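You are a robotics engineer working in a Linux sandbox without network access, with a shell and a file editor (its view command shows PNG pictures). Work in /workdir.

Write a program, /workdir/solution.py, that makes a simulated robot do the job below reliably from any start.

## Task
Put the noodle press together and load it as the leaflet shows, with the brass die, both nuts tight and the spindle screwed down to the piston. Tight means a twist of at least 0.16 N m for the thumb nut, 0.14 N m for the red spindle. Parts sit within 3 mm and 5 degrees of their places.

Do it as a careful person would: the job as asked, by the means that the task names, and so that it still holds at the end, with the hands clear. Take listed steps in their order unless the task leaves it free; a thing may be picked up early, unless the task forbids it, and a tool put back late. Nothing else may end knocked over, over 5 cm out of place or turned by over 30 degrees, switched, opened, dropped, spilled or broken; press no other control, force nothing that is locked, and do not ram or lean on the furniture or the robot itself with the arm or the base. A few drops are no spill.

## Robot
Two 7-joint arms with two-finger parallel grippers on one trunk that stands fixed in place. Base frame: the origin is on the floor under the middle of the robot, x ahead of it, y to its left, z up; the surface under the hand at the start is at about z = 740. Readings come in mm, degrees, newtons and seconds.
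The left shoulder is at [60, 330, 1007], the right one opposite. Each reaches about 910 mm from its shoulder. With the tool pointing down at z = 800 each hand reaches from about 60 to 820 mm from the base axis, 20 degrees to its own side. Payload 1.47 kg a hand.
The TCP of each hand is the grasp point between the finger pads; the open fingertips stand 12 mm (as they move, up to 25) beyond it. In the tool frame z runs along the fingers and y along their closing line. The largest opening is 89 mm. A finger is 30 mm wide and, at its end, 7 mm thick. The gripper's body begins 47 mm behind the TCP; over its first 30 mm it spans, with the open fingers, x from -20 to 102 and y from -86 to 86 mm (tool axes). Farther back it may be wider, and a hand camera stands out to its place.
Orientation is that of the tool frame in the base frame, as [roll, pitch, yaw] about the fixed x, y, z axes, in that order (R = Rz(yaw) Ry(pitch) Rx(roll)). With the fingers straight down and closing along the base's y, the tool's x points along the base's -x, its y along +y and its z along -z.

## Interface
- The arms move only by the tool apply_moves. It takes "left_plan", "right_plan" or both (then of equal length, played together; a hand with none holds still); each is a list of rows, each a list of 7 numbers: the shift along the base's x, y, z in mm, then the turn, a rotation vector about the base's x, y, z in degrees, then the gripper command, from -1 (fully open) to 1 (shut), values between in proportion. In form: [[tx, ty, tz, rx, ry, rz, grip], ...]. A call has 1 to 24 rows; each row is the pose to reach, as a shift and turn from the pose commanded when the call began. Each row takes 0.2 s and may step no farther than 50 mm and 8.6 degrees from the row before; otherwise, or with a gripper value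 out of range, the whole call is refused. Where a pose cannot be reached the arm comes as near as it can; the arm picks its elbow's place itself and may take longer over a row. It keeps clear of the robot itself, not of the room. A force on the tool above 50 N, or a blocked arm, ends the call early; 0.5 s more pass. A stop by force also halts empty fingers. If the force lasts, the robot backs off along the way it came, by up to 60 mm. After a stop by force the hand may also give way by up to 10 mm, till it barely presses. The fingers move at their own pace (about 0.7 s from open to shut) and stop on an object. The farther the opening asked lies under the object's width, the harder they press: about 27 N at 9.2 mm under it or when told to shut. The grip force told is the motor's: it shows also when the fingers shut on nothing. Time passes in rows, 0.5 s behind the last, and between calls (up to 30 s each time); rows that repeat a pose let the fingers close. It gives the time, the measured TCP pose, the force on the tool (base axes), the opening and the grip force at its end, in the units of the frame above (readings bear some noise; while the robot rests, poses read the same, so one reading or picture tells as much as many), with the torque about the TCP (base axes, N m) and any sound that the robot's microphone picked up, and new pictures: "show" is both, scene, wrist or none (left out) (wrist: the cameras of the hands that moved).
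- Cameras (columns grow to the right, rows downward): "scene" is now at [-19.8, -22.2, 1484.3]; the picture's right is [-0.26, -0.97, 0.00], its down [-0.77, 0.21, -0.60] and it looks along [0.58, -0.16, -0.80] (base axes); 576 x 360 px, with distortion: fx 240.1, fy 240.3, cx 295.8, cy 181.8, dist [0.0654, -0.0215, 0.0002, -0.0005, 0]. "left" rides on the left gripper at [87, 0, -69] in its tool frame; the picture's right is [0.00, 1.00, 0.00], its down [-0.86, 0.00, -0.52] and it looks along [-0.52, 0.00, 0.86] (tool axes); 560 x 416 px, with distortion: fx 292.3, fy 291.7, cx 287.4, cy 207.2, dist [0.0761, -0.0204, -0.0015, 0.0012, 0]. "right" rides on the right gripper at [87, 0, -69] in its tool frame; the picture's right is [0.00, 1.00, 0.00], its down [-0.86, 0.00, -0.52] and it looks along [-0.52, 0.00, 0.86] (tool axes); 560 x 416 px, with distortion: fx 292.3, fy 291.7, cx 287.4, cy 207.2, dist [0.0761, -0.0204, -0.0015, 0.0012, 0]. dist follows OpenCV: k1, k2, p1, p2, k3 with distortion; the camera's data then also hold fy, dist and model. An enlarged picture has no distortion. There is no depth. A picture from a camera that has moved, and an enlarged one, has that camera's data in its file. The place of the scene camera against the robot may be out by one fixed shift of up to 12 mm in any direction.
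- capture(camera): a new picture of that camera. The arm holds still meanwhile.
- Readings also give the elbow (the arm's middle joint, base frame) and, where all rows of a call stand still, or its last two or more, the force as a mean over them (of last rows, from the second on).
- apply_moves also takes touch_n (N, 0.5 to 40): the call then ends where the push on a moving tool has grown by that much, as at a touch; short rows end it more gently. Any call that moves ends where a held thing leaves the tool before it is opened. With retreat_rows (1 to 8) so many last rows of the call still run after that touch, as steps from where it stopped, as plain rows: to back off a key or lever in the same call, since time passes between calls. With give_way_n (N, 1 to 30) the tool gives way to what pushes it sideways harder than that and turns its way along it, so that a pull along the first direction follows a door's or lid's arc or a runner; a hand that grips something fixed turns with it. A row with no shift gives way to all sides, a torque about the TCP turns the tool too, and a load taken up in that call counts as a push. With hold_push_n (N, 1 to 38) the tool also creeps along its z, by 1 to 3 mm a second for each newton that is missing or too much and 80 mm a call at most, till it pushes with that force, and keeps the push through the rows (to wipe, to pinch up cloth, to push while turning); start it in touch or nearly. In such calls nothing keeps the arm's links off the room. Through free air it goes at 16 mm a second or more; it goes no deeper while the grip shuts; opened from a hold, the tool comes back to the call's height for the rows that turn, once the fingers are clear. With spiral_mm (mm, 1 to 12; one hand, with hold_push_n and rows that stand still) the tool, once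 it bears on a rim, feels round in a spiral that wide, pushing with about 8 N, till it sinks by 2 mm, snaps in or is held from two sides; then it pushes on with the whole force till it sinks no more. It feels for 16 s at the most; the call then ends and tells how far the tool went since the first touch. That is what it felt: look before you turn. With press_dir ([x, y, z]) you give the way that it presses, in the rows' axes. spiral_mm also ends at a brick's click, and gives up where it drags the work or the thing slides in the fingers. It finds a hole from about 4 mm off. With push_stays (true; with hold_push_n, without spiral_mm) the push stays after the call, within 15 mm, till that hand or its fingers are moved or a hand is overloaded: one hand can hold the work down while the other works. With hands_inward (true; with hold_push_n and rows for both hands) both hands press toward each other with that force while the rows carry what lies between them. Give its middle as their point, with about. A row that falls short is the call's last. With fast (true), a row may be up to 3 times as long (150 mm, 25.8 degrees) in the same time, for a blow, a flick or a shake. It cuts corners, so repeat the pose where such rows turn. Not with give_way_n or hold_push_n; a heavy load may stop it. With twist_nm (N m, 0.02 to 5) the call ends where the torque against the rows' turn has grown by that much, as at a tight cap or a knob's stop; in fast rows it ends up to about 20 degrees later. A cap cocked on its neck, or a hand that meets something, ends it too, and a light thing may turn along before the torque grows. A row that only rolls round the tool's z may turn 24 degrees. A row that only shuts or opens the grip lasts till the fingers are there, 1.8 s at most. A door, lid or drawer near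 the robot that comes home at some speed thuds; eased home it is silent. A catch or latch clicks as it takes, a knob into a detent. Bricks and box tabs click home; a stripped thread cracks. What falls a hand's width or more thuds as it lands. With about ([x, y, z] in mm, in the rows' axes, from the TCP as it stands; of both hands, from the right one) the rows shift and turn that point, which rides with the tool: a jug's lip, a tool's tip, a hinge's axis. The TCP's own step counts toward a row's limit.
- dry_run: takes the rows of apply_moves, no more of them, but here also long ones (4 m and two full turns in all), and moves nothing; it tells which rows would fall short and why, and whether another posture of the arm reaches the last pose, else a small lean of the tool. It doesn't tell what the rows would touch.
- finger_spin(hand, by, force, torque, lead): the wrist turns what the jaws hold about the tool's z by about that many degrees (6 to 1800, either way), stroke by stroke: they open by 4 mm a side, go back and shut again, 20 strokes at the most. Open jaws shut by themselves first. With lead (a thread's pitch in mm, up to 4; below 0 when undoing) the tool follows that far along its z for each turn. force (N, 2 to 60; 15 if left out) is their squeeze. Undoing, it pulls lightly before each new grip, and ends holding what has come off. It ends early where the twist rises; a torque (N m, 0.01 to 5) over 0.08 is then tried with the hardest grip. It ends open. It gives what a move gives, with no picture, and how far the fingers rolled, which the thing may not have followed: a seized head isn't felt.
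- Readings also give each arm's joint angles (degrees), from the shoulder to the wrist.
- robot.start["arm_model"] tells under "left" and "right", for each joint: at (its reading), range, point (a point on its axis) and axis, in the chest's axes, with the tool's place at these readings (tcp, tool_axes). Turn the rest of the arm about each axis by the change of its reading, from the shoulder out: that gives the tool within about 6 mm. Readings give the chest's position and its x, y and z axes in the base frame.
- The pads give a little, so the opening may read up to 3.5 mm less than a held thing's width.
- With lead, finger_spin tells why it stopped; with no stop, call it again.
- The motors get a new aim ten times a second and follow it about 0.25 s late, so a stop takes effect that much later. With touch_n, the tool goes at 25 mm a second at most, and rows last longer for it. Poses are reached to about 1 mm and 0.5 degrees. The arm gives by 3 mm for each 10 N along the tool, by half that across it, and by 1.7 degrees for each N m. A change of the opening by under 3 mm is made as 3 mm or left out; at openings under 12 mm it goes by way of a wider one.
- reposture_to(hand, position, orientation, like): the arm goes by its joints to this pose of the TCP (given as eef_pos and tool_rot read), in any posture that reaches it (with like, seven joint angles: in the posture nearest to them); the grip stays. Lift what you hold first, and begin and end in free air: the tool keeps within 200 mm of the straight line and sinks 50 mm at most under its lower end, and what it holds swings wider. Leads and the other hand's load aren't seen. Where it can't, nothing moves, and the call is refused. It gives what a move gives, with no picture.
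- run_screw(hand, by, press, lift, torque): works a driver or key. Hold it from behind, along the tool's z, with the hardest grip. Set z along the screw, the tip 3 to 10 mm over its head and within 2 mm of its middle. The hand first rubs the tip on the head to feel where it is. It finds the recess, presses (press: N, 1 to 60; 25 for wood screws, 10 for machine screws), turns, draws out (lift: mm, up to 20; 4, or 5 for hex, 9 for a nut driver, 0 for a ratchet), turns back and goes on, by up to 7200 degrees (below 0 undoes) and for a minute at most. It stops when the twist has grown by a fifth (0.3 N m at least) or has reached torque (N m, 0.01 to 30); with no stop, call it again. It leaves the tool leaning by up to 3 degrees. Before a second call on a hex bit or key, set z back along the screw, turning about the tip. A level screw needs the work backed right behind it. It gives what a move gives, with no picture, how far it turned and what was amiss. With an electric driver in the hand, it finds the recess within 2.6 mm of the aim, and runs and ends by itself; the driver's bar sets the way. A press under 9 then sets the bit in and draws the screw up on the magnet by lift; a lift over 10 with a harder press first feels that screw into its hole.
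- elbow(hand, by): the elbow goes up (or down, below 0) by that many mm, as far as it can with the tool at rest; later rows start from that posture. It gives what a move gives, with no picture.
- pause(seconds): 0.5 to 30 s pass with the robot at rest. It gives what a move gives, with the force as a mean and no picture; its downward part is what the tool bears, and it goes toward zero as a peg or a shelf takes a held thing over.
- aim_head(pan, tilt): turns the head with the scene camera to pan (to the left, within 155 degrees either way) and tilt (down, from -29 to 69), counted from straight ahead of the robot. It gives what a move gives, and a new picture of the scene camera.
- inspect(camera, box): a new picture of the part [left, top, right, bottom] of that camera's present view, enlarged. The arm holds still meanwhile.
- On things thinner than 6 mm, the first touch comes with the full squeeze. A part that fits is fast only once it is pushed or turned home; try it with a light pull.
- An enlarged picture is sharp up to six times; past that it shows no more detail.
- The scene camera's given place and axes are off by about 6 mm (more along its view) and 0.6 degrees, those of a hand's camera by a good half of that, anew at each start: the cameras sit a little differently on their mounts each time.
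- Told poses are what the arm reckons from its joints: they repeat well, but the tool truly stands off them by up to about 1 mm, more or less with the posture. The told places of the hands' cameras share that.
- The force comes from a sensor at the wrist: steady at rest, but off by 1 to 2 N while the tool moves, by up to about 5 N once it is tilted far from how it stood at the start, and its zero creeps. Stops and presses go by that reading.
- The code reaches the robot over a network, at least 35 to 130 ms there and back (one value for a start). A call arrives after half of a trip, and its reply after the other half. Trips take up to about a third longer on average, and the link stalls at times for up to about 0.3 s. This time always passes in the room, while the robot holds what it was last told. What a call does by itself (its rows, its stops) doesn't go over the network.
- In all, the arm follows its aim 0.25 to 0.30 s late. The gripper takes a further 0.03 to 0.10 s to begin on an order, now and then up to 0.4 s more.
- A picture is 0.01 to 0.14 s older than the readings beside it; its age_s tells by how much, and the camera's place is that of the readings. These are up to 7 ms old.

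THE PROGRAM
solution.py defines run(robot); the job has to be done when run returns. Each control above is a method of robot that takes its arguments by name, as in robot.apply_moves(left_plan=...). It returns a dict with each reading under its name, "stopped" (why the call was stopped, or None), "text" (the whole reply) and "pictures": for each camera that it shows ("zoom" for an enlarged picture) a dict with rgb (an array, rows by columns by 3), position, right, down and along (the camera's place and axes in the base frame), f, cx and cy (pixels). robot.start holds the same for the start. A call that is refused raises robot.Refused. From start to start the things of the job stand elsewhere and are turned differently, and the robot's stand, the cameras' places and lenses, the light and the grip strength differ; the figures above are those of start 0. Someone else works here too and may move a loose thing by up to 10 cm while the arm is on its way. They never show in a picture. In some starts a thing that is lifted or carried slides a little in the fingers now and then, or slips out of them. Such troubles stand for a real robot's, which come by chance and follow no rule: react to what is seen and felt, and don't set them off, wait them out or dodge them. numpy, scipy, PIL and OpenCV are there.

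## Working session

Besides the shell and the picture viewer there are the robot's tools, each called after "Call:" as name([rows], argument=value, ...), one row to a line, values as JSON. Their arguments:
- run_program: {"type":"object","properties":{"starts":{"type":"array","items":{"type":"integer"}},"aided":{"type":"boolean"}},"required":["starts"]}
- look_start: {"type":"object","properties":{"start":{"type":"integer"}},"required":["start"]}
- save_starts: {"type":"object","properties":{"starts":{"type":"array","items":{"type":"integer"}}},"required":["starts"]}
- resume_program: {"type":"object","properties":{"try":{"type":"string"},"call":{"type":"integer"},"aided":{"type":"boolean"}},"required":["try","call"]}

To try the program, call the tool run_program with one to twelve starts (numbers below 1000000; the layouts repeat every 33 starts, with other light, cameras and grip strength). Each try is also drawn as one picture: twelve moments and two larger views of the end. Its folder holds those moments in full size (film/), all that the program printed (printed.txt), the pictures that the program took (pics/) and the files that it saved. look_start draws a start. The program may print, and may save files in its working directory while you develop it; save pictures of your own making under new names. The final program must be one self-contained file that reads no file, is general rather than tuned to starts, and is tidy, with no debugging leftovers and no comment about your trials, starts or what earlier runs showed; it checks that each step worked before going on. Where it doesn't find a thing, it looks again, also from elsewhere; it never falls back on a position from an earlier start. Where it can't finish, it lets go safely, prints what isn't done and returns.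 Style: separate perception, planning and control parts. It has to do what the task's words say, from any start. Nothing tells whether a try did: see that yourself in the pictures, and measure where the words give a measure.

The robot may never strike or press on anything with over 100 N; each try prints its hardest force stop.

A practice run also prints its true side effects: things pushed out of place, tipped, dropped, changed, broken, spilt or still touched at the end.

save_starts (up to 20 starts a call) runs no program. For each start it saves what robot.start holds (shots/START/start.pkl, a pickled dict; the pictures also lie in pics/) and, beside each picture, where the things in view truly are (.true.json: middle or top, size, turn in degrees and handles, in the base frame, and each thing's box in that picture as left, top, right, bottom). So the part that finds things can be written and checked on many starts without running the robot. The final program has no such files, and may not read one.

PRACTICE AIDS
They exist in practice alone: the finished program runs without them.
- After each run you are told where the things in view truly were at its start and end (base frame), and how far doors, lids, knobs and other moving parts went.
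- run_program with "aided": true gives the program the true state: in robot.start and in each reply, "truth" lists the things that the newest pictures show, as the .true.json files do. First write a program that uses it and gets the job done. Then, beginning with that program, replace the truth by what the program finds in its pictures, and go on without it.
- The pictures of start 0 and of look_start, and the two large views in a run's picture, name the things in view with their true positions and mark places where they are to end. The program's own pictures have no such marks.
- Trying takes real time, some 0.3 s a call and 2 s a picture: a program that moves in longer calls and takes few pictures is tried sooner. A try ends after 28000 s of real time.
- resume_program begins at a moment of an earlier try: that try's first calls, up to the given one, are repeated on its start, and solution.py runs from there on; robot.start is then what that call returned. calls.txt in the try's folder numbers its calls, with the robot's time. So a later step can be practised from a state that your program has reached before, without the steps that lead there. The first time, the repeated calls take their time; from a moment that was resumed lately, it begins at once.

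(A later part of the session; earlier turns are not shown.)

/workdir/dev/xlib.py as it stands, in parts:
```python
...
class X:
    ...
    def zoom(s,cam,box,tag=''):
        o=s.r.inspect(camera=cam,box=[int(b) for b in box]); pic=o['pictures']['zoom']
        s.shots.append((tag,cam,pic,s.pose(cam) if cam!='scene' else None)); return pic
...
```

Call:
run_program(starts=[75,53,57,58,59,60,61,62,64,68], aided=true)

```text
start 75: the program ran to its end; ended at 1447 s after 797 calls; force stops 0; side effects: none; picture: runs/042_start75/film.png
truly, at the start (base frame, mm): noodle press stand middle [680.0, 150.0, 847.0], turned 91.0 degrees; noodle dish middle [504.0, 202.0, 759.0], turned 75.0 degrees; wooden cradle middle [667.0, 371.0, 748.0], turned 145.0 degrees; brass die middle [472.0, 389.0, 750.0], turned 27.0 degrees; steel barrel middle [697.0, -315.0, 775.0], turned 154.0 degrees; rice dough middle [509.0, 10.0, 766.0], turned 79.0 degrees; piston middle [574.0, -317.0, 757.0], turned 134.0 degrees; cross bar middle [640.0, -146.0, 749.0], turned -94.0 degrees; thumb nut middle [886.0, -66.0, 748.0], turned -154.0 degrees; thumb nut middle [862.0, 95.0, 748.0], turned 2.0 degrees; red spindle middle [713.0, -22.0, 756.0], turned 74.0 degrees; dough board middle [557.0, -206.0, 742.0], turned -87.0 degrees; spindle rest middle [736.0, -181.0, 755.0], turned -87.0 degrees
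truly, at the end (base frame, mm): noodle press stand middle [646.0, 145.0, 847.0], turned 86.0 degrees; noodle dish middle [646.0, 145.0, 783.0], turned 32.0 degrees; wooden cradle middle [646.0, 145.0, 824.0], turned 87.0 degrees; brass die middle [647.0, 145.0, 834.0], turned -31.0 degrees; steel barrel middle [647.0, 146.0, 872.0], turned 154.0 degrees; rice dough middle [648.0, 145.0, 863.0], turned 94.0 degrees; piston middle [647.0, 146.0, 907.0], turned -125.0 degrees; cross bar middle [646.0, 145.0, 936.0], turned -93.0 degrees; thumb nut middle [651.0, 225.0, 950.0], turned -18.0 degrees; thumb nut middle [641.0, 65.0, 950.0], turned -13.0 degrees; red spindle middle [646.0, 145.0, 957.0], turned -173.0 degrees
the thumb nut is tight at 0.31 N m
the thumb nut is tight at 0.33 N m
setback: the spindle lies differently than seen before
the spindle is tight at 0.52 N m
the press is put together and loaded
real 3359 cpu 157

start 53: the program ran to its end; ended at 1181 s after 651 calls; force stops 0; side effects: none; picture: runs/042_start53/film.png
truly, at the start (base frame, mm): noodle press stand middle [589.0, -138.0, 847.0], turned -86.0 degrees; noodle dish middle [443.0, 15.0, 759.0], turned -89.0 degrees; wooden cradle middle [619.0, 116.0, 748.0], turned -101.0 degrees; brass die middle [481.0, 199.0, 750.0], turned -101.0 degrees; steel barrel middle [745.0, -225.0, 775.0], turned -141.0 degrees; rice dough middle [681.0, -521.0, 766.0], turned 178.0 degrees; piston middle [435.0, -577.0, 757.0], turned 144.0 degrees; cross bar middle [451.0, -325.0, 749.0], turned -34.0 degrees; thumb nut middle [440.0, -159.0, 748.0], turned -7.0 degrees; thumb nut middle [345.0, -403.0, 748.0], turned 150.0 degrees; red spindle middle [649.0, -322.0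, 756.0], turned 114.0 degrees; dough board middle [407.0, -462.0, 742.0], turned -98.0 degrees; spindle rest middle [587.0, -472.0, 755.0], turned -98.0 degrees; slotted steel die middle [504.0, 281.0, 750.0], turned -98.0 degrees
truly, at the end (base frame, mm): noodle press stand middle [589.0, -138.0, 847.0], turned -86.0 degrees; noodle dish middle [589.0, -139.0, 783.0], turned -130.0 degrees; wooden cradle middle [588.0, -137.0, 824.0], turned -86.0 degrees; brass die middle [589.0, -137.0, 834.0], turned -101.0 degrees; steel barrel middle [589.0, -138.0, 872.0], turned -95.0 degrees; piston middle [589.0, -138.0, 908.0], turned -170.0 degrees; cross bar middle [589.0, -137.0, 936.0], turned 94.0 degrees; thumb nut middle [582.0, -58.0, 950.0], turned -13.0 degrees; thumb nut middle [595.0, -218.0, 950.0], turned -166.0 degrees; red spindle middle [589.0, -137.0, 957.0], turned -121.0 degrees
setback: the cradle slipped in the right hand
the thumb nut is tight at 0.30 N m
the thumb nut is tight at 0.26 N m
the spindle is tight at 0.66 N m
the press is put together and loaded
real 2801 cpu 95

start 57: the program ran to its end; ended at 1248 s after 682 calls; force stops 0; side effects: none; picture: runs/042_start57/film.png
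truly, at the start (base frame, mm): noodle press stand middle [541.0, -46.0, 847.0], turned 6.0 degrees; noodle dish middle [650.0, 147.0, 759.0], turned -178.0 degrees; wooden cradle middle [631.0, 344.0, 748.0], turned -94.0 degrees; brass die middle [513.0, 304.0, 750.0], turned -137.0 degrees; steel barrel middle [472.0, 110.0, 775.0], turned 35.0 degrees; rice dough middle [626.0, -155.0, 766.0], turned 99.0 degrees; piston middle [870.0, -135.0, 757.0], turned 164.0 degrees; cross bar middle [595.0, -303.0, 749.0], turned -92.0 degrees; thumb nut middle [452.0, -235.0, 748.0], turned 38.0 degrees; thumb nut middle [445.0, -325.0, 748.0], turned -112.0 degrees; red spindle middle [711.0, -54.0, 756.0], turned 126.0 degrees; dough board middle [512.0, -354.0, 742.0], turned -89.0 degrees; slotted steel die middle [489.0, 396.0, 750.0], turned -89.0 degrees
truly, at the end (base frame, mm): noodle press stand middle [541.0, -46.0, 847.0], turned 6.0 degrees; noodle dish middle [542.0, -46.0, 783.0], turned 176.0 degrees; wooden cradle middle [542.0, -46.0, 824.0], turned -174.0 degrees; brass die middle [543.0, -45.0, 834.0], turned -170.0 degrees; steel barrel middle [542.0, -45.0, 872.0], turned 31.0 degrees; rice dough middle [543.0, -47.0, 863.0], turned 111.0 degrees; piston middle [543.0, -45.0, 907.0], turned -139.0 degrees; cross bar middle [542.0, -46.0, 936.0], turned -174.0 degrees; thumb nut middle [621.0, -37.0, 950.0], turned -69.0 degrees; thumb nut middle [462.0, -55.0, 950.0], turned -49.0 degrees; red spindle middle [542.0, -46.0, 957.0], turned 1.0 degrees
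setback: the fingers didn't close on the dish
setback: the dish lies differently than seen before
setback: the thumb nut slipped in the right hand
the thumb nut is tight at 0.30 N m
the thumb nut is tight at 0.30 N m
the spindle is tight at 0.34 N m
the press is put together and loaded
real 3051 cpu 118

start 58: the program ran to its end; ended at 1169 s after 631 calls; force stops 0; side effects: none; picture: runs/042_start58/film.png
truly, at the start (base frame, mm): noodle press stand middle [567.0, -95.0, 847.0], turned -83.0 degrees; noodle dish middle [443.0, 118.0, 759.0], turned -89.0 degrees; wooden cradle middle [629.0, 161.0, 748.0], turned 134.0 degrees; brass die middle [449.0, 275.0, 750.0], turned -97.0 degrees; steel barrel middle [734.0, -272.0, 775.0], turned -39.0 degrees; rice dough middle [302.0, -461.0, 766.0], turned 96.0 degrees; piston middle [359.0, -95.0, 757.0], turned 147.0 degrees; cross bar middle [474.0, -366.0, 749.0], turned -105.0 degrees; thumb nut middle [329.0, -253.0, 748.0], turned -45.0 degrees; thumb nut middle [687.0, -339.0, 748.0], turned -160.0 degrees; red spindle middle [370.0, -202.0, 756.0], turned -110.0 degrees; spindle rest middle [530.0, -405.0, 755.0], turned -103.0 degrees; dough board middle [351.0, -381.0, 742.0], turned -103.0 degrees
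truly, at the end (base frame, mm): noodle press stand middle [566.0, -95.0, 847.0], turned -83.0 degrees; noodle dish middle [565.0, -96.0, 783.0], turned -158.0 degrees; wooden cradle middle [567.0, -95.0, 824.0], turned 97.0 degrees; brass die middle [566.0, -94.0, 834.0], turned -140.0 degrees; steel barrel middle [566.0, -95.0, 872.0], turned 14.0 degrees; piston middle [566.0, -94.0, 907.0], turned 125.0 degrees; cross bar middle [567.0, -94.0, 936.0], turned -83.0 degrees; thumb nut middle [557.0, -15.0, 950.0], turned -6.0 degrees; thumb nut middle [576.0, -174.0, 950.0], turned -135.0 degrees; red spindle middle [567.0, -94.0, 957.0], turned -168.0 degrees
setback: the fingers met something on their way to the cross bar
setback: the cross bar lies differently than seen before
the thumb nut is tight at 0.31 N m
the thumb nut is tight at 0.31 N m
the spindle is tight at 0.54 N m
the press is put together and loaded
real 2796 cpu 98

start 59: the program ran to its end; ended at 1447 s after 755 calls; force stops 0; side effects: none; picture: runs/042_start59/film.png
truly, at the start (base frame, mm): noodle press stand middle [521.0, -72.0, 847.0], turned -97.0 degrees; noodle dish middle [499.0, 151.0, 759.0], turned -56.0 degrees; wooden cradle middle [627.0, 201.0, 748.0], turned -95.0 degrees; brass die middle [716.0, 56.0, 750.0], turned -12.0 degrees; steel barrel middle [480.0, -263.0, 775.0], turned 31.0 degrees; rice dough middle [451.0, -334.0, 766.0], turned -100.0 degrees; piston middle [362.0, -441.0, 757.0], turned -51.0 degrees; cross bar middle [655.0, -345.0, 749.0], turned 164.0 degrees; thumb nut middle [403.0, -270.0, 748.0], turned -154.0 degrees; thumb nut middle [685.0, -84.0, 748.0], turned -59.0 degrees; red spindle middle [536.0,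 -416.0, 756.0], turned 118.0 degrees; dough board middle [439.0, -455.0, 742.0], turned -96.0 degrees; spindle rest middle [619.0, -459.0, 755.0], turned -96.0 degrees; slotted steel die middle [511.0, 291.0, 750.0], turned -96.0 degrees; noodle press leaflet middle [888.0, 19.0, 873.0], turned -102.0 degrees
truly, at the end (base frame, mm): noodle press stand middle [521.0, -72.0, 847.0], turned -97.0 degrees; noodle dish middle [520.0, -72.0, 783.0], turned -132.0 degrees; wooden cradle middle [521.0, -72.0, 824.0], turned -97.0 degrees; brass die middle [521.0, -72.0, 834.0], turned -34.0 degrees; steel barrel middle [522.0, -72.0, 872.0], turned 54.0 degrees; rice dough middle [521.0, -71.0, 863.0], turned -76.0 degrees; piston middle [522.0, -72.0, 907.0], turned -7.0 degrees; cross bar middle [522.0, -72.0, 936.0], turned -97.0 degrees; thumb nut middle [531.0, 7.0, 950.0], turned -116.0 degrees; thumb nut middle [511.0, -152.0, 950.0], turned 17.0 degrees; red spindle middle [522.0, -72.0, 957.0], turned -33.0 degrees
setback: the cradle slipped in the left hand
setback: the thumb nut slipped in the right hand
the thumb nut is tight at 0.30 N m
setback: the thumb nut slipped in the right hand
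setback: the thumb nut slipped in the right hand
the thumb nut is tight at 0.32 N m
the spindle is tight at 0.49 N m
the press is put together and loaded
real 3304 cpu 205

start 60: the program ran to its end; ended at 1272 s after 700 calls; force stops 0; side effects: none; picture: runs/042_start60/film.png
truly, at the start (base frame, mm): noodle press stand middle [610.0, 62.0, 847.0], turned -33.0 degrees; noodle dish middle [470.0, 256.0, 759.0], turned -85.0 degrees; wooden cradle middle [580.0, 405.0, 748.0], turned 97.0 degrees; brass die middle [693.0, 269.0, 750.0], turned 104.0 degrees; steel barrel middle [562.0, -154.0, 775.0], turned -166.0 degrees; rice dough middle [557.0, -410.0, 766.0], turned 126.0 degrees; piston middle [697.0, -115.0, 757.0], turned -29.0 degrees; cross bar middle [643.0, -273.0, 749.0], turned -82.0 degrees; thumb nut middle [775.0, -197.0, 748.0], turned -93.0 degrees; thumb nut middle [919.0, -280.0, 748.0], turned -147.0 degrees; red spindle middle [446.0, -137.0, 756.0], turned 164.0 degrees; slotted steel die middle [465.0, 415.0, 750.0], turned -85.0 degrees; dough board middle [575.0, -355.0, 742.0], turned -92.0 degrees; spindle rest middle [718.0, -300.0, 755.0], turned -85.0 degrees
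truly, at the end (base frame, mm): noodle press stand middle [610.0, 62.0, 847.0], turned -33.0 degrees; noodle dish middle [610.0, 62.0, 783.0], turned -136.0 degrees; wooden cradle middle [611.0, 63.0, 824.0], turned -33.0 degrees; brass die middle [611.0, 63.0, 834.0], turned 121.0 degrees; steel barrel middle [611.0, 63.0, 872.0], turned -120.0 degrees; rice dough middle [610.0, 64.0, 863.0], turned 106.0 degrees; piston middle [611.0, 63.0, 907.0], turned -8.0 degrees; cross bar middle [610.0, 63.0, 936.0], turned -34.0 degrees; thumb nut middle [543.0, 106.0, 950.0], turned -114.0 degrees; thumb nut middle [677.0, 18.0, 950.0], turned 68.0 degrees; red spindle middle [610.0, 63.0, 957.0], turned -62.0 degrees
the thumb nut is tight at 0.31 N m
the thumb nut is tight at 0.34 N m
the spindle is tight at 0.54 N m
the press is put together and loaded
real 3025 cpu 98

start 61: the program ran to its end; ended at 1211 s after 650 calls; force stops 0; side effects: none; picture: runs/042_start61/film.png
truly, at the start (base frame, mm): noodle press stand middle [496.0, 160.0, 847.0], turned 102.0 degrees; noodle dish middle [401.0, 433.0, 759.0], turned -27.0 degrees; wooden cradle middle [556.0, 451.0, 748.0], turned 94.0 degrees; brass die middle [633.0, 280.0, 750.0], turned -20.0 degrees; steel barrel middle [493.0, -278.0, 775.0], turned -34.0 degrees; rice dough middle [720.0, 160.0, 766.0], turned -174.0 degrees; piston middle [393.0, 94.0, 757.0], turned -116.0 degrees; cross bar middle [564.0, -141.0, 749.0], turned 87.0 degrees; thumb nut middle [687.0, 37.0, 748.0], turned -149.0 degrees; thumb nut middle [433.0, -54.0, 748.0], turned 51.0 degrees; red spindle middle [826.0, -70.0, 756.0], turned 75.0 degrees; dough board middle [477.0, -157.0, 742.0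], turned -81.0 degrees; spindle rest middle [653.0, -115.0, 755.0], turned -81.0 degrees
truly, at the end (base frame, mm): noodle press stand middle [496.0, 160.0, 847.0], turned 102.0 degrees; noodle dish middle [496.0, 160.0, 783.0], turned -68.0 degrees; wooden cradle middle [497.0, 160.0, 824.0], turned -78.0 degrees; brass die middle [497.0, 160.0, 834.0], turned -54.0 degrees; steel barrel middle [497.0, 160.0, 872.0], turned 97.0 degrees; rice dough middle [496.0, 159.0, 863.0], turned -177.0 degrees; piston middle [498.0, 160.0, 907.0], turned -108.0 degrees; cross bar middle [497.0, 160.0, 936.0], turned 102.0 degrees; thumb nut middle [480.0, 239.0, 950.0], turned -128.0 degrees; thumb nut middle [513.0, 82.0, 950.0], turned 77.0 degrees; red spindle middle [497.0, 160.0, 957.0], turned 151.0 degrees
the thumb nut is tight at 0.30 N m
the thumb nut is tight at 0.33 N m
the spindle is tight at 0.30 N m
the press is put together and loaded
real 2862 cpu 107

start 62: the program ran to its end; ended at 1186 s after 659 calls; force stops 0; side effects: none; picture: runs/042_start62/film.png
truly, at the start (base frame, mm): noodle press stand middle [559.0, 168.0, 847.0], turned 17.0 degrees; noodle dish middle [354.0, 326.0, 759.0], turned 131.0 degrees; wooden cradle middle [533.0, 359.0, 748.0], turned 75.0 degrees; brass die middle [419.0, -15.0, 750.0], turned -168.0 degrees; steel barrel middle [551.0, -148.0, 775.0], turned -147.0 degrees; rice dough middle [442.0, -167.0, 766.0], turned -120.0 degrees; piston middle [769.0, -32.0, 757.0], turned -66.0 degrees; cross bar middle [647.0, -103.0, 749.0], turned -79.0 degrees; thumb nut middle [562.0, 9.0, 748.0], turned -142.0 degrees; thumb nut middle [808.0, -197.0, 748.0], turned 80.0 degrees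; red spindle middle [674.0, -414.0, 756.0], turned -13.0 degrees; dough board middle [505.0, -298.0, 742.0], turned -78.0 degrees; slotted steel die middle [341.0, 434.0, 750.0], turned -78.0 degrees; spindle rest middle [678.0, -245.0, 755.0], turned -78.0 degrees
truly, at the end (base frame, mm): noodle press stand middle [559.0, 168.0, 847.0], turned 17.0 degrees; noodle dish middle [559.0, 168.0, 783.0], turned -173.0 degrees; wooden cradle middle [559.0, 168.0, 824.0], turned 17.0 degrees; brass die middle [559.0, 168.0, 834.0], turned -148.0 degrees; steel barrel middle [559.0, 168.0, 872.0], turned -120.0 degrees; piston middle [560.0, 168.0, 907.0], turned -85.0 degrees; cross bar middle [558.0, 167.0, 936.0], turned 17.0 degrees; thumb nut middle [635.0, 191.0, 950.0], turned -113.0 degrees; thumb nut middle [482.0, 145.0, 950.0], turned 96.0 degrees; red spindle middle [558.0, 167.0, 957.0], turned -7.0 degrees
setback: the dough slipped in the left hand
setback: the fingers didn't close on the piston
setback: the piston lies differently than seen before
the thumb nut is tight at 0.29 N m
the thumb nut is tight at 0.30 N m
the spindle is tight at 0.31 N m
the press is put together and loaded
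real 2957 cpu 96

start 64: the program ran to its end; ended at 1292 s after 705 calls; force stops 0; side effects: none; picture: runs/042_start64/film.png
truly, at the start (base frame, mm): noodle press stand middle [507.0, 79.0, 847.0], turned -149.0 degrees; noodle dish middle [433.0, 268.0, 759.0], turned -56.0 degrees; wooden cradle middle [584.0, 361.0, 748.0], turned -92.0 degrees; brass die middle [442.0, 376.0, 750.0], turned -88.0 degrees; steel barrel middle [342.0, -287.0, 775.0], turned 62.0 degrees; rice dough middle [735.0, -249.0, 766.0], turned 117.0 degrees; piston middle [421.0, -195.0, 757.0], turned -11.0 degrees; cross bar middle [546.0, -393.0, 749.0], turned 6.0 degrees; thumb nut middle [506.0, -203.0, 748.0], turned 13.0 degrees; thumb nut middle [593.0, -97.0, 748.0], turned -49.0 degrees; red spindle middle [446.0, -91.0, 756.0], turned -24.0 degrees; dough board middle [436.0, -285.0, 742.0], turned -91.0 degrees; spindle rest middle [616.0, -273.0, 755.0], turned -91.0 degrees; slotted steel die middle [441.0, 465.0, 750.0], turned -91.0 degrees; noodle press leaflet middle [831.0, 231.0, 873.0], turned -78.0 degrees
truly, at the end (base frame, mm): noodle press stand middle [507.0, 79.0, 847.0], turned -149.0 degrees; noodle dish middle [507.0, 78.0, 783.0], turned -30.0 degrees; wooden cradle middle [507.0, 79.0, 824.0], turned -149.0 degrees; brass die middle [508.0, 79.0, 834.0], turned -101.0 degrees; steel barrel middle [509.0, 79.0, 872.0], turned 138.0 degrees; rice dough middle [508.0, 79.0, 863.0], turned 165.0 degrees; piston middle [509.0, 79.0, 907.0], turned 19.0 degrees; cross bar middle [507.0, 80.0, 936.0], turned 31.0 degrees; thumb nut middle [438.0, 37.0, 950.0], turned 53.0 degrees; thumb nut middle [575.0, 120.0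, 950.0], turned -24.0 degrees; red spindle middle [507.0, 80.0, 957.0], turned -134.0 degrees
setback: the cradle slipped in the left hand
the thumb nut is tight at 0.31 N m
the thumb nut is tight at 0.32 N m
setback: the spindle lies differently than seen before
setback: the spindle has caught on one side
the spindle is tight at 0.49 N m
the press is put together and loaded
real 3159 cpu 129

start 68: the program ran to its end; ended at 1148 s after 620 calls; force stops 0; side effects: none; picture: runs/042_start68/film.png
truly, at the start (base frame, mm): noodle press stand middle [438.0, 118.0, 847.0], turned -88.0 degrees; noodle dish middle [374.0, 312.0, 759.0], turned 36.0 degrees; wooden cradle middle [554.0, 432.0, 748.0], turned 163.0 degrees; brass die middle [339.0, 453.0, 750.0], turned 48.0 degrees; steel barrel middle [610.0, -70.0, 775.0], turned 127.0 degrees; rice dough middle [372.0, -166.0, 769.0], turned -141.0 degrees; piston middle [565.0, 114.0, 757.0], turned 43.0 degrees; cross bar middle [496.0, -150.0, 749.0], turned -85.0 degrees; thumb nut middle [331.0, 42.0, 748.0], turned 12.0 degrees; thumb nut middle [759.0, -64.0, 748.0], turned 71.0 degrees; red spindle middle [650.0, -250.0, 756.0], turned 62.0 degrees; dough board middle [387.0, -114.0, 742.0], turned -74.0 degrees; slotted steel die middle [362.0, 554.0, 750.0], turned -86.0 degrees; noodle press leaflet middle [793.0, 372.0, 873.0], turned -87.0 degrees; spindle rest middle [601.0, -165.0, 755.0], turned -86.0 degrees
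truly, at the end (base frame, mm): noodle press stand middle [438.0, 118.0, 847.0], turned -88.0 degrees; noodle dish middle [438.0, 118.0, 783.0], turned 12.0 degrees; wooden cradle middle [437.0, 118.0, 824.0], turned 92.0 degrees; brass die middle [437.0, 117.0, 834.0], turned -27.0 degrees; steel barrel middle [438.0, 118.0, 872.0], turned 148.0 degrees; piston middle [438.0, 117.0, 908.0], turned 44.0 degrees; cross bar middle [437.0, 117.0, 936.0], turned -89.0 degrees; thumb nut middle [435.0, 198.0, 950.0], turned 49.0 degrees; thumb nut middle [440.0, 38.0, 950.0], turned 100.0 degrees; red spindle middle [437.0, 117.0, 957.0], turned -93.0 degrees
the thumb nut is tight at 0.33 N m
the thumb nut is tight at 0.36 N m
setback: the spindle lies differently than seen before
the spindle is tight at 0.52 N m
the press is put together and loaded
real 2783 cpu 96
```

```bash
cd /workdir && diff -r src dev/src_042 && python3 dev/final.py && cp solution.py dev/sol_043.py && python3 -m py_compile solution.py && grep -n -i "truth\|open(\|pickle\|trace(\|show(\|dump(\|trial\|debug\|earlier run" solution.py; head -32 solution.py; rm -rf __pycache__
```

```text
undefined set()
2779 lines, longest 120 over 120: 0 over 140: 0
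674:    def _matches(self, trials, width):
675:        ways = self.offsets - ((trials - self.origin) @ self.slope.T).astype(np.float32)[..., None]
679:    def settle(self, trials, widths):
682:            ways, matches = self._matches(trials, width)
685:            pull = weighted @ ((matches * ways).sum(-1) / total)[..., None] - (trials / self.spread ** 2)[..., None]
686:            trials = trials + np.linalg.solve(weighted @ self.slope + np.diag(self.spread ** -2), pull)[..., 0]
687:        return trials
689:    def support(self, trials, width=0.45):
691:        return self._matches(trials, width)[1].max(-1) @ self.weights / self.weights.sum()
708:    trials = np.random.default_rng(0).normal(size=(starts, len(spread))) * spread * np.linspace(0, 1.4, starts)[:, None]
709:    trials[::3] = rough.settle(trials[::3], (reach / 3, reach / 5))
710:    trials = rough.settle(trials, (reach / 8, reach / 14))
711:    merits, results = rough.support(trials, max(reach / 14, 0.45)) - doubt(trials), [(zero, 0.0)]
714:        numbers = trials[merits.argmax()]
715:        merits[np.abs((trials - numbers) @ rough.slope.T).mean(1) < reach / 14] = -1
"""Puts the rice noodle press together and loads it, in the order of its leaflet.

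The file has five parts:
  geometry    frames, and models of the parts, the gripper and the room
  perception  finds the parts in pictures by laying their models over the edges seen
  planning    postures, clearances, grasps and routes
  control     arm motions, guarded descents, gripping and screwing
  the job     the leaflet's steps, each with its check and its remedies

Lengths are in mm, angles in degrees, poses are 4 x 4 matrices in the base frame.
"""
import collections
import contextlib
import functools
import itertools
import math

import cv2
import numpy as np
from numpy.lib.stride_tricks import sliding_window_view
from scipy.spatial.distance import cdist
from scipy.spatial.transform import Rotation


class Trouble(Exception):
    """A step didn't work; the text says what was seen or felt. If it is final, another try won't help."""

    def __init__(self, text, final=False):
        super().__init__(text)
        self.final = final
```

```bash
cd /workdir && sed -n 672,730p solution.py | grep -c "guesses"; sed -i 's/\btrials\b/moves/g' src/2_perception.py && sed -n 660,735p dev/sol_043.py | grep -n "\bmoves\b"; python3 dev/final.py && diff <(sed 's/\btrials\b/moves/g' dev/sol_043.py) solution.py && cp solution.py dev/sol_043.py && rm -rf dev/src_043 && cp -r src dev/src_043 && echo ready
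```

```text
0
undefined set()
2779 lines, longest 120 over 120: 0 over 140: 0
ready
```

Call:
run_program(starts=[32,100,101,102,103,104,105,106,107,108,109,110], aided=false)

```text
start 32: the program ran to its end; ended at 1133 s after 623 calls; force stops 0; side effects: none; picture: runs/043_start32/film.png
truly, at the start (base frame, mm): noodle press stand middle [501.0, 130.0, 847.0], turned -79.0 degrees; noodle dish middle [490.0, 375.0, 759.0], turned -8.0 degrees; wooden cradle middle [626.0, 217.0, 748.0], turned 112.0 degrees; brass die middle [369.0, 170.0, 750.0], turned -33.0 degrees; steel barrel middle [369.0, 22.0, 775.0], turned -112.0 degrees; rice dough middle [376.0, -75.0, 766.0], turned -148.0 degrees; piston middle [470.0, -342.0, 757.0], turned 102.0 degrees; cross bar middle [608.0, -64.0, 749.0], turned 44.0 degrees; thumb nut middle [660.0, 54.0, 748.0], turned -63.0 degrees; thumb nut middle [390.0, 97.0, 748.0], turned -154.0 degrees; red spindle middle [731.0, -320.0, 756.0], turned 29.0 degrees; dough board middle [470.0, -246.0, 742.0], turned -80.0 degrees; spindle rest middle [645.0, -200.0, 755.0], turned -80.0 degrees
truly, at the end (base frame, mm): noodle press stand middle [501.0, 130.0, 847.0], turned -79.0 degrees; noodle dish middle [502.0, 129.0, 783.0], turned -69.0 degrees; wooden cradle middle [501.0, 130.0, 824.0], turned 101.0 degrees; brass die middle [501.0, 130.0, 834.0], turned -36.0 degrees; steel barrel middle [502.0, 130.0, 872.0], turned -146.0 degrees; rice dough middle [503.0, 131.0, 863.0], turned -112.0 degrees; piston middle [502.0, 130.0, 908.0], turned 73.0 degrees; cross bar middle [502.0, 129.0, 936.0], turned -79.0 degrees; thumb nut middle [517.0, 51.0, 950.0], turned -53.0 degrees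; thumb nut middle [486.0, 208.0, 950.0], turned -132.0 degrees; red spindle middle [502.0, 129.0, 957.0], turned -65.0 degrees
setback: the barrel lies differently than seen before
the thumb nut is tight at 0.35 N m
the thumb nut is tight at 0.29 N m
the spindle is tight at 0.36 N m
the press is put together and loaded

start 100: the program ran to its end; ended at 1186 s after 656 calls; force stops 0; side effects: none; picture: runs/043_start100/film.png
truly, at the start (base frame, mm): noodle press stand middle [629.0, -6.0, 847.0], turned -89.0 degrees; noodle dish middle [601.0, 199.0, 759.0], turned 17.0 degrees; wooden cradle middle [783.0, 218.0, 748.0], turned 76.0 degrees; brass die middle [582.0, 326.0, 750.0], turned 0.0 degrees; steel barrel middle [747.0, -302.0, 775.0], turned 0.0 degrees; rice dough middle [490.0, -331.0, 771.0], turned -49.0 degrees; piston middle [475.0, -95.0, 757.0], turned 19.0 degrees; cross bar middle [592.0, -252.0, 749.0], turned -101.0 degrees; thumb nut middle [450.0, -179.0, 748.0], turned -20.0 degrees; thumb nut middle [725.0, -166.0, 748.0], turned 46.0 degrees; red spindle middle [576.0, -433.0, 756.0], turned -29.0 degrees; dough board middle [469.0, -354.0, 742.0], turned -91.0 degrees; spindle rest middle [653.0, -350.0, 755.0], turned -100.0 degrees
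truly, at the end (base frame, mm): noodle press stand middle [629.0, -6.0, 847.0], turned -89.0 degrees; noodle dish middle [630.0, -8.0, 783.0], turned -52.0 degrees; wooden cradle middle [630.0, -6.0, 824.0], turned 91.0 degrees; brass die middle [631.0, -6.0, 834.0], turned -73.0 degrees; steel barrel middle [630.0, -6.0, 872.0], turned 46.0 degrees; rice dough middle [631.0, -7.0, 863.0], turned -99.0 degrees; piston middle [631.0, -6.0, 907.0], turned -55.0 degrees; cross bar middle [630.0, -6.0, 936.0], turned -89.0 degrees; thumb nut middle [631.0, -86.0, 950.0], turned 26.0 degrees; thumb nut middle [628.0, 74.0, 950.0], turned -43.0 degrees; red spindle middle [630.0, -6.0, 957.0], turned -114.0 degrees
the thumb nut is tight at 0.28 N m
the thumb nut is tight at 0.30 N m
the spindle is tight at 0.54 N m
the press is put together and loaded

start 101: the program ran to its end; ended at 1199 s after 641 calls; force stops 0; side effects: none; picture: runs/043_start101/film.png
truly, at the start (base frame, mm): noodle press stand middle [438.0, 118.0, 847.0], turned -88.0 degrees; noodle dish middle [374.0, 312.0, 759.0], turned 36.0 degrees; wooden cradle middle [554.0, 432.0, 748.0], turned 163.0 degrees; brass die middle [339.0, 453.0, 750.0], turned 48.0 degrees; steel barrel middle [610.0, -70.0, 775.0], turned 127.0 degrees; rice dough middle [372.0, -166.0, 769.0], turned -141.0 degrees; piston middle [565.0, 114.0, 757.0], turned 43.0 degrees; cross bar middle [496.0, -150.0, 749.0], turned -85.0 degrees; thumb nut middle [331.0, 42.0, 748.0], turned 12.0 degrees; thumb nut middle [759.0, -64.0, 748.0], turned 71.0 degrees; red spindle middle [650.0, -250.0, 756.0], turned 62.0 degrees; dough board middle [387.0, -114.0, 742.0], turned -74.0 degrees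; spindle rest middle [601.0, -165.0, 755.0], turned -86.0 degrees
truly, at the end (base frame, mm): noodle press stand middle [438.0, 118.0, 847.0], turned -89.0 degrees; noodle dish middle [438.0, 118.0, 783.0], turned 10.0 degrees; wooden cradle middle [438.0, 117.0, 824.0], turned 92.0 degrees; brass die middle [438.0, 118.0, 834.0], turned -26.0 degrees; steel barrel middle [439.0, 118.0, 872.0], turned 153.0 degrees; piston middle [440.0, 118.0, 907.0], turned 45.0 degrees; cross bar middle [438.0, 117.0, 936.0], turned -89.0 degrees; thumb nut middle [436.0, 198.0, 950.0], turned 50.0 degrees; thumb nut middle [440.0, 38.0, 950.0], turned 58.0 degrees; red spindle middle [438.0, 117.0, 957.0], turned -89.0 degrees
the thumb nut is tight at 0.28 N m
the thumb nut is tight at 0.34 N m
the spindle is tight at 0.41 N m
the press is put together and loaded

start 102: the program ran to its end; ended at 1225 s after 706 calls; force stops 0; side effects: none; picture: runs/043_start102/film.png
truly, at the start (base frame, mm): noodle press stand middle [599.0, -52.0, 847.0], turned -11.0 degrees; noodle dish middle [474.0, 117.0, 759.0], turned -22.0 degrees; wooden cradle middle [638.0, 249.0, 748.0], turned 87.0 degrees; brass die middle [466.0, 255.0, 750.0], turned -114.0 degrees; steel barrel middle [383.0, -497.0, 775.0], turned -174.0 degrees; rice dough middle [752.0, -225.0, 766.0], turned 140.0 degrees; piston middle [576.0, -499.0, 757.0], turned -47.0 degrees; cross bar middle [443.0, -228.0, 749.0], turned -127.0 degrees; thumb nut middle [485.0, -524.0, 748.0], turned 89.0 degrees; thumb nut middle [422.0, -6.0, 748.0], turned -10.0 degrees; red spindle middle [617.0, -200.0, 756.0], turned -162.0 degrees; dough board middle [447.0, -390.0, 742.0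], turned -94.0 degrees; spindle rest middle [628.0, -388.0, 755.0], turned -94.0 degrees
truly, at the end (base frame, mm): noodle press stand middle [599.0, -52.0, 847.0], turned -11.0 degrees; noodle dish middle [599.0, -52.0, 783.0], turned 9.0 degrees; wooden cradle middle [599.0, -51.0, 824.0], turned 169.0 degrees; brass die middle [599.0, -51.0, 834.0], turned -145.0 degrees; steel barrel middle [600.0, -52.0, 872.0], turned 174.0 degrees; piston middle [600.0, -52.0, 907.0], turned -3.0 degrees; cross bar middle [599.0, -52.0, 936.0], turned 169.0 degrees; thumb nut middle [678.0, -67.0, 950.0], turned 68.0 degrees; thumb nut middle [520.0, -37.0, 950.0], turned -5.0 degrees; red spindle middle [599.0, -52.0, 957.0], turned -43.0 degrees
the thumb nut is tight at 0.30 N m
the thumb nut is tight at 0.30 N m
the spindle is tight at 0.53 N m
the press is put together and loaded

start 103: the program ran to its end; ended at 1249 s after 666 calls; force stops 0; side effects: none; picture: runs/043_start103/film.png
truly, at the start (base frame, mm): noodle press stand middle [504.0, -104.0, 847.0], turned -101.0 degrees; noodle dish middle [340.0, -124.0, 759.0], turned 76.0 degrees; wooden cradle middle [600.0, 140.0, 748.0], turned -73.0 degrees; brass die middle [442.0, 169.0, 750.0], turned 133.0 degrees; steel barrel middle [368.0, -225.0, 775.0], turned 57.0 degrees; rice dough middle [347.0, -467.0, 769.0], turned 50.0 degrees; piston middle [626.0, -462.0, 757.0], turned -141.0 degrees; cross bar middle [600.0, -291.0, 749.0], turned 167.0 degrees; thumb nut middle [616.0, -190.0, 748.0], turned 168.0 degrees; thumb nut middle [598.0, -370.0, 748.0], turned 59.0 degrees; red spindle middle [371.0, -331.0, 756.0], turned -42.0 degrees; spindle rest middle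 [517.0, -445.0, 755.0], turned -102.0 degrees; dough board middle [397.0, -448.0, 742.0], turned -79.0 degrees; slotted steel die middle [486.0, 312.0, 750.0], turned -102.0 degrees
truly, at the end (base frame, mm): noodle press stand middle [504.0, -103.0, 847.0], turned -101.0 degrees; noodle dish middle [504.0, -104.0, 783.0], turned 104.0 degrees; wooden cradle middle [505.0, -104.0, 824.0], turned -101.0 degrees; brass die middle [505.0, -103.0, 834.0], turned 107.0 degrees; steel barrel middle [505.0, -104.0, 872.0], turned 50.0 degrees; piston middle [506.0, -103.0, 908.0], turned -98.0 degrees; cross bar middle [505.0, -103.0, 936.0], turned -101.0 degrees; thumb nut middle [520.0, -25.0, 950.0], turned 165.0 degrees; thumb nut middle [489.0, -182.0, 950.0], turned 88.0 degrees; red spindle middle [505.0, -103.0, 957.0], turned -59.0 degrees
the thumb nut is tight at 0.28 N m
the thumb nut is tight at 0.28 N m
setback: the spindle doesn't go in; it stays 4 mm too high
the spindle is tight at 0.36 N m
the press is put together and loaded

start 104: the program ran to its end; ended at 1254 s after 672 calls; force stops 0; side effects: none; picture: runs/043_start104/film.png
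truly, at the start (base frame, mm): noodle press stand middle [626.0, 206.0, 847.0], turned 108.0 degrees; noodle dish middle [408.0, 323.0, 759.0], turned 102.0 degrees; wooden cradle middle [525.0, 532.0, 748.0], turned 126.0 degrees; brass die middle [339.0, 419.0, 750.0], turned -11.0 degrees; steel barrel middle [436.0, 67.0, 775.0], turned -144.0 degrees; rice dough middle [417.0, -8.0, 766.0], turned 10.0 degrees; piston middle [461.0, 165.0, 757.0], turned 121.0 degrees; cross bar middle [838.0, 16.0, 749.0], turned -71.0 degrees; thumb nut middle [384.0, 194.0, 748.0], turned -34.0 degrees; thumb nut middle [607.0, 22.0, 748.0], turned 100.0 degrees; red spindle middle [682.0, -217.0, 756.0], turned -138.0 degrees; slotted steel die middle [340.0, 551.0, 750.0], turned -77.0 degrees; dough board middle [515.0, -178.0, 742.0], turned -77.0 degrees; spindle rest middle [686.0, -123.0, 755.0], turned -77.0 degrees; noodle press leaflet middle [822.0, 384.0, 873.0], turned -90.0 degrees
truly, at the end (base frame, mm): noodle press stand middle [626.0, 206.0, 847.0], turned 108.0 degrees; noodle dish middle [626.0, 206.0, 783.0], turned 31.0 degrees; wooden cradle middle [627.0, 206.0, 824.0], turned 108.0 degrees; brass die middle [627.0, 207.0, 834.0], turned -52.0 degrees; steel barrel middle [627.0, 206.0, 872.0], turned -121.0 degrees; piston middle [627.0, 207.0, 907.0], turned 125.0 degrees; cross bar middle [627.0, 206.0, 936.0], turned -72.0 degrees; thumb nut middle [601.0, 282.0, 950.0], turned 1.0 degrees; thumb nut middle [651.0, 130.0, 950.0], turned 68.0 degrees; red spindle middle [627.0, 206.0, 957.0], turned -67.0 degrees
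setback: the fingers met something on their way to the cradle
setback: the cradle lies differently than seen before
the thumb nut is tight at 0.37 N m
the thumb nut is tight at 0.30 N m
the spindle is tight at 0.53 N m
the press is put together and loaded

start 105: the program ran to its end; ended at 1271 s after 714 calls; force stops 0; side effects: none; picture: runs/043_start105/film.png
truly, at the start (base frame, mm): noodle press stand middle [629.0, 20.0, 847.0], turned 155.0 degrees; noodle dish middle [435.0, -67.0, 759.0], turned -177.0 degrees; wooden cradle middle [630.0, 291.0, 748.0], turned -87.0 degrees; brass die middle [744.0, 197.0, 750.0], turned 28.0 degrees; steel barrel middle [546.0, -182.0, 775.0], turned 25.0 degrees; rice dough middle [431.0, -155.0, 766.0], turned 172.0 degrees; piston middle [709.0, -183.0, 757.0], turned -43.0 degrees; cross bar middle [546.0, -362.0, 749.0], turned -77.0 degrees; thumb nut middle [391.0, -260.0, 748.0], turned -119.0 degrees; thumb nut middle [804.0, -301.0, 748.0], turned 100.0 degrees; red spindle middle [704.0, -464.0, 756.0], turned -141.0 degrees; dough board middle [468.0, -380.0, 742.0], turned -93.0 degrees; slotted steel die middle [506.0, 369.0, 750.0], turned -93.0 degrees; spindle rest middle [649.0, -375.0, 755.0], turned -93.0 degrees
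truly, at the end (base frame, mm): noodle press stand middle [629.0, 20.0, 847.0], turned 155.0 degrees; noodle dish middle [630.0, 20.0, 783.0], turned 114.0 degrees; wooden cradle middle [630.0, 20.0, 824.0], turned -24.0 degrees; brass die middle [629.0, 21.0, 834.0], turned -12.0 degrees; steel barrel middle [629.0, 20.0, 872.0], turned -29.0 degrees; rice dough middle [630.0, 20.0, 863.0], turned -155.0 degrees; piston middle [630.0, 21.0, 907.0], turned -27.0 degrees; cross bar middle [629.0, 20.0, 936.0], turned -25.0 degrees; thumb nut middle [557.0, 54.0, 950.0], turned -83.0 degrees; thumb nut middle [702.0, -13.0, 950.0], turned 61.0 degrees; red spindle middle [629.0, 20.0, 957.0], turned -29.0 degrees
the thumb nut is tight at 0.28 N m
the thumb nut is tight at 0.34 N m
the spindle is tight at 0.71 N m
the press is put together and loaded

start 106: the program ran to its end; ended at 1322 s after 741 calls; force stops 0; side effects: none; picture: runs/043_start106/film.png
truly, at the start (base frame, mm): noodle press stand middle [534.0, 280.0, 847.0], turned -69.0 degrees; noodle dish middle [351.0, 393.0, 759.0], turned -7.0 degrees; wooden cradle middle [513.0, 577.0, 748.0], turned 137.0 degrees; brass die middle [322.0, 515.0, 750.0], turned -59.0 degrees; steel barrel middle [662.0, 309.0, 775.0], turned 25.0 degrees; rice dough middle [629.0, -154.0, 766.0], turned 108.0 degrees; piston middle [375.0, 242.0, 757.0], turned -52.0 degrees; cross bar middle [557.0, 98.0, 749.0], turned 24.0 degrees; thumb nut middle [441.0, 29.0, 748.0], turned 14.0 degrees; thumb nut middle [721.0, 139.0, 748.0], turned -67.0 degrees; red spindle middle [701.0, -132.0, 756.0], turned 92.0 degrees; dough board middle [526.0, -106.0, 742.0], turned -75.0 degrees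; spindle rest middle [696.0, -47.0, 755.0], turned -75.0 degrees; slotted steel die middle [333.0, 618.0, 750.0], turned -75.0 degrees
truly, at the end (base frame, mm): noodle press stand middle [534.0, 280.0, 847.0], turned -69.0 degrees; noodle dish middle [534.0, 280.0, 783.0], turned -81.0 degrees; wooden cradle middle [533.0, 279.0, 824.0], turned 111.0 degrees; brass die middle [533.0, 280.0, 834.0], turned -112.0 degrees; steel barrel middle [534.0, 280.0, 872.0], turned 7.0 degrees; rice dough middle [496.0, -32.0, 759.0], turned -61.0 degrees; piston middle [534.0, 280.0, 907.0], turned -51.0 degrees; cross bar middle [534.0, 280.0, 936.0], turned -69.0 degrees; thumb nut middle [562.0, 206.0, 950.0], turned 54.0 degrees; thumb nut middle [505.0, 355.0, 950.0], turned -68.0 degrees; red spindle middle [534.0, 280.0, 957.0], turned -94.0 degrees
setback: the fingers didn't close on the dish
setback: the dish lies differently than seen before
setback: the dough slipped in the left hand
setback: the dough slipped in the left hand
setback: the dough slipped in the left hand
setback: the dough slipped in the left hand
setback: the dough slipped in the left hand
setback: the dough isn't seen in the left hand
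setback: the piston slipped in the left hand
the thumb nut is tight at 0.29 N m
the thumb nut is tight at 0.33 N m
the spindle is tight at 0.40 N m
the press is put together and loaded

start 107: the program ran to its end; ended at 1226 s after 686 calls; force stops 0; side effects: none; picture: runs/043_start107/film.png
truly, at the start (base frame, mm): noodle press stand middle [554.0, -67.0, 847.0], turned -29.0 degrees; noodle dish middle [614.0, 97.0, 759.0], turned -93.0 degrees; wooden cradle middle [714.0, 308.0, 748.0], turned 135.0 degrees; brass die middle [506.0, 121.0, 750.0], turned 148.0 degrees; steel barrel middle [444.0, -271.0, 775.0], turned -40.0 degrees; rice dough middle [457.0, -191.0, 766.0], turned 41.0 degrees; piston middle [599.0, -222.0, 757.0], turned -99.0 degrees; cross bar middle [408.0, -537.0, 749.0], turned -33.0 degrees; thumb nut middle [370.0, -331.0, 748.0], turned -48.0 degrees; thumb nut middle [730.0, -405.0, 748.0], turned 160.0 degrees; red spindle middle [550.0, -346.0, 756.0], turned -86.0 degrees; spindle rest middle [567.0, -432.0, 755.0], turned -100.0 degrees; dough board middle [387.0, -416.0, 742.0], turned -100.0 degrees; slotted steel die middle [509.0, 324.0, 750.0], turned -100.0 degrees; noodle press leaflet middle [908.0, -18.0, 873.0], turned -91.0 degrees
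truly, at the end (base frame, mm): noodle press stand middle [554.0, -67.0, 847.0], turned -29.0 degrees; noodle dish middle [554.0, -67.0, 783.0], turned -121.0 degrees; wooden cradle middle [554.0, -67.0, 824.0], turned 152.0 degrees; brass die middle [554.0, -67.0, 834.0], turned 114.0 degrees; steel barrel middle [554.0, -67.0, 872.0], turned -59.0 degrees; rice dough middle [555.0, -65.0, 863.0], turned 53.0 degrees; piston middle [555.0, -67.0, 907.0], turned -82.0 degrees; cross bar middle [554.0, -68.0, 936.0], turned -29.0 degrees; thumb nut middle [484.0, -29.0, 950.0], turned 2.0 degrees; thumb nut middle [624.0, -106.0, 950.0], turned 174.0 degrees; red spindle middle [554.0, -68.0, 958.0], turned 75.0 degrees
setback: the fingers met something on their way to the cradle
setback: the cradle lies differently than seen before
the thumb nut is tight at 0.30 N m
setback: the thumb nut slipped in the right hand
the thumb nut is tight at 0.29 N m
setback: the spindle slipped in the left hand
setback: the spindle lies differently than seen before
the spindle is tight at 0.28 N m
the press is put together and loaded

start 108: the program ran to its end; ended at 1442 s after 766 calls; force stops 0; side effects: none; picture: runs/043_start108/film.png
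truly, at the start (base frame, mm): noodle press stand middle [680.0, 150.0, 847.0], turned 91.0 degrees; noodle dish middle [504.0, 202.0, 759.0], turned 75.0 degrees; wooden cradle middle [667.0, 370.0, 748.0], turned 145.0 degrees; brass die middle [472.0, 389.0, 750.0], turned 27.0 degrees; steel barrel middle [697.0, -315.0, 775.0], turned 154.0 degrees; rice dough middle [509.0, 9.0, 766.0], turned 79.0 degrees; piston middle [574.0, -318.0, 757.0], turned 134.0 degrees; cross bar middle [640.0, -146.0, 749.0], turned -94.0 degrees; thumb nut middle [886.0, -66.0, 748.0], turned -154.0 degrees; thumb nut middle [862.0, 94.0, 748.0], turned 2.0 degrees; red spindle middle [713.0, -23.0, 756.0], turned 74.0 degrees; noodle press leaflet middle [911.0, 387.0, 873.0], turned -81.0 degrees; dough board middle [557.0, -207.0, 742.0], turned -87.0 degrees; slotted steel die middle [507.0, 542.0, 750.0], turned -87.0 degrees
truly, at the end (base frame, mm): noodle press stand middle [654.0, 144.0, 847.0], turned 78.0 degrees; noodle dish middle [654.0, 145.0, 783.0], turned -7.0 degrees; wooden cradle middle [654.0, 145.0, 824.0], turned 78.0 degrees; brass die middle [655.0, 145.0, 834.0], turned -40.0 degrees; steel barrel middle [655.0, 145.0, 872.0], turned -118.0 degrees; rice dough middle [656.0, 147.0, 863.0], turned 85.0 degrees; piston middle [655.0, 146.0, 907.0], turned -128.0 degrees; cross bar middle [654.0, 144.0, 936.0], turned -102.0 degrees; thumb nut middle [671.0, 223.0, 950.0], turned -142.0 degrees; thumb nut middle [637.0, 66.0, 950.0], turned -15.0 degrees; red spindle middle [654.0, 144.0, 957.0], turned -169.0 degrees
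the thumb nut is tight at 0.30 N m
the thumb nut is tight at 0.29 N m
setback: the spindle lies differently than seen before
the spindle is tight at 0.36 N m
the press is put together and loaded

start 109: the program ran to its end; ended at 1312 s after 760 calls; force stops 0; side effects: none; picture: runs/043_start109/film.png
truly, at the start (base frame, mm): noodle press stand middle [672.0, 42.0, 847.0], turned -79.0 degrees; noodle dish middle [498.0, 27.0, 759.0], turned 60.0 degrees; wooden cradle middle [723.0, 346.0, 748.0], turned -80.0 degrees; brass die middle [584.0, 281.0, 750.0], turned 1.0 degrees; steel barrel middle [493.0, -193.0, 775.0], turned 2.0 degrees; rice dough middle [700.0, -469.0, 766.0], turned -19.0 degrees; piston middle [535.0, -472.0, 757.0], turned -82.0 degrees; cross bar middle [639.0, -231.0, 749.0], turned 28.0 degrees; thumb nut middle [510.0, -111.0, 748.0], turned 165.0 degrees; thumb nut middle [837.0, -316.0, 748.0], turned -10.0 degrees; red spindle middle [604.0, -343.0, 756.0], turned 111.0 degrees; dough board middle [527.0, -389.0, 742.0], turned -94.0 degrees; spindle rest middle [707.0, -387.0, 755.0], turned -94.0 degrees; slotted steel die middle [576.0, 359.0, 750.0], turned -94.0 degrees
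truly, at the end (base frame, mm): noodle press stand middle [672.0, 42.0, 847.0], turned -79.0 degrees; noodle dish middle [672.0, 41.0, 783.0], turned 31.0 degrees; wooden cradle middle [672.0, 42.0, 824.0], turned -79.0 degrees; brass die middle [673.0, 42.0, 834.0], turned -83.0 degrees; steel barrel middle [672.0, 43.0, 874.0], turned 13.0 degrees; piston middle [673.0, 43.0, 907.0], turned 50.0 degrees; cross bar middle [672.0, 41.0, 936.0], turned 100.0 degrees; thumb nut middle [657.0, 121.0, 950.0], turned 143.0 degrees; thumb nut middle [687.0, -37.0, 950.0], turned -41.0 degrees; red spindle middle [672.0, 41.0, 957.0], turned -64.0 degrees
setback: the brass die slipped in the left hand
the thumb nut is tight at 0.33 N m
the thumb nut is tight at 0.36 N m
the spindle is tight at 0.49 N m
the press is put together and loaded

start 110: the program ran to its end; ended at 1376 s after 800 calls; force stops 0; side effects: none; picture: runs/043_start110/film.png
truly, at the start (base frame, mm): noodle press stand middle [599.0, 22.0, 847.0], turned -7.0 degrees; noodle dish middle [452.0, 204.0, 759.0], turned -3.0 degrees; wooden cradle middle [544.0, 334.0, 748.0], turned 154.0 degrees; brass die middle [621.0, 177.0, 750.0], turned -157.0 degrees; steel barrel middle [435.0, -387.0, 775.0], turned 83.0 degrees; rice dough middle [504.0, -182.0, 766.0], turned 163.0 degrees; piston middle [356.0, -266.0, 757.0], turned -72.0 degrees; cross bar middle [800.0, -225.0, 749.0], turned -63.0 degrees; thumb nut middle [588.0, -164.0, 748.0], turned 80.0 degrees; thumb nut middle [421.0, -126.0, 748.0], turned 110.0 degrees; red spindle middle [667.0, -173.0, 756.0], turned -40.0 degrees; dough board middle [421.0, -283.0, 742.0], turned -98.0 degrees; spindle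 rest middle [601.0, -293.0, 755.0], turned -98.0 degrees; slotted steel die middle [515.0, 461.0, 750.0], turned -98.0 degrees
truly, at the end (base frame, mm): noodle press stand middle [599.0, 22.0, 847.0], turned -7.0 degrees; noodle dish middle [599.0, 21.0, 783.0], turned 36.0 degrees; wooden cradle middle [599.0, 21.0, 824.0], turned 173.0 degrees; brass die middle [599.0, 21.0, 834.0], turned 171.0 degrees; steel barrel middle [600.0, 21.0, 872.0], turned 131.0 degrees; rice dough middle [601.0, 20.0, 863.0], turned -114.0 degrees; piston middle [599.0, 21.0, 907.0], turned -90.0 degrees; cross bar middle [599.0, 22.0, 936.0], turned -7.0 degrees; thumb nut middle [678.0, 12.0, 950.0], turned 10.0 degrees; thumb nut middle [520.0, 32.0, 950.0], turned 129.0 degrees; red spindle middle [599.0, 22.0, 957.0], turned 7.0 degrees
setback: the fingers didn't close on the piston
setback: the piston lies differently than seen before
the thumb nut is tight at 0.31 N m
the thumb nut is tight at 0.44 N m
the spindle is tight at 0.45 N m
the press is put together and loaded
```

```bash
cd /workdir
ls runs/043_start106/pics/*zoom.png | sed 's/.*\///;s/_zoom.png//' | tr '\n' ' '; echo; python3 - <<'E'
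import glob,cv2,numpy as np
F=sorted(glob.glob('/workdir/runs/043_start106/pics/*zoom.png'))[42:90]
ims=[]
for f in F:
    i=cv2.resize(cv2.imread(f),(170,126),interpolation=cv2.INTER_AREA); cv2.putText(i,f[-12:-9],(2,12),0,.45,(0,255,255)); ims.append(i)
cv2.imwrite('/tmp/a.png',np.vstack([np.hstack(ims[k:k+8]) for k in range(0,48,8)]))
E
```

```text
009 013 015 019 021 028 030 035 037 042 043 044 045 046 047 048 051 062 063 064 067 076 079 080 085 089 090 094 102 104 105 121 125 126 129 137 141 142 147 151 152 154 162 164 165 176 179 180 184 191 201 202 205 212 222 223 227 245 246 250 266 267 272 283 288 295 296 300 301 303 317 318 320 328 330 331 340 343 344 347 354 356 357 365 369 370 372 379 383 384 390 408 409 518 519 522 529 533 534 539 556 557 669 670 674 681 685 686 698 713 714 795 796 
```

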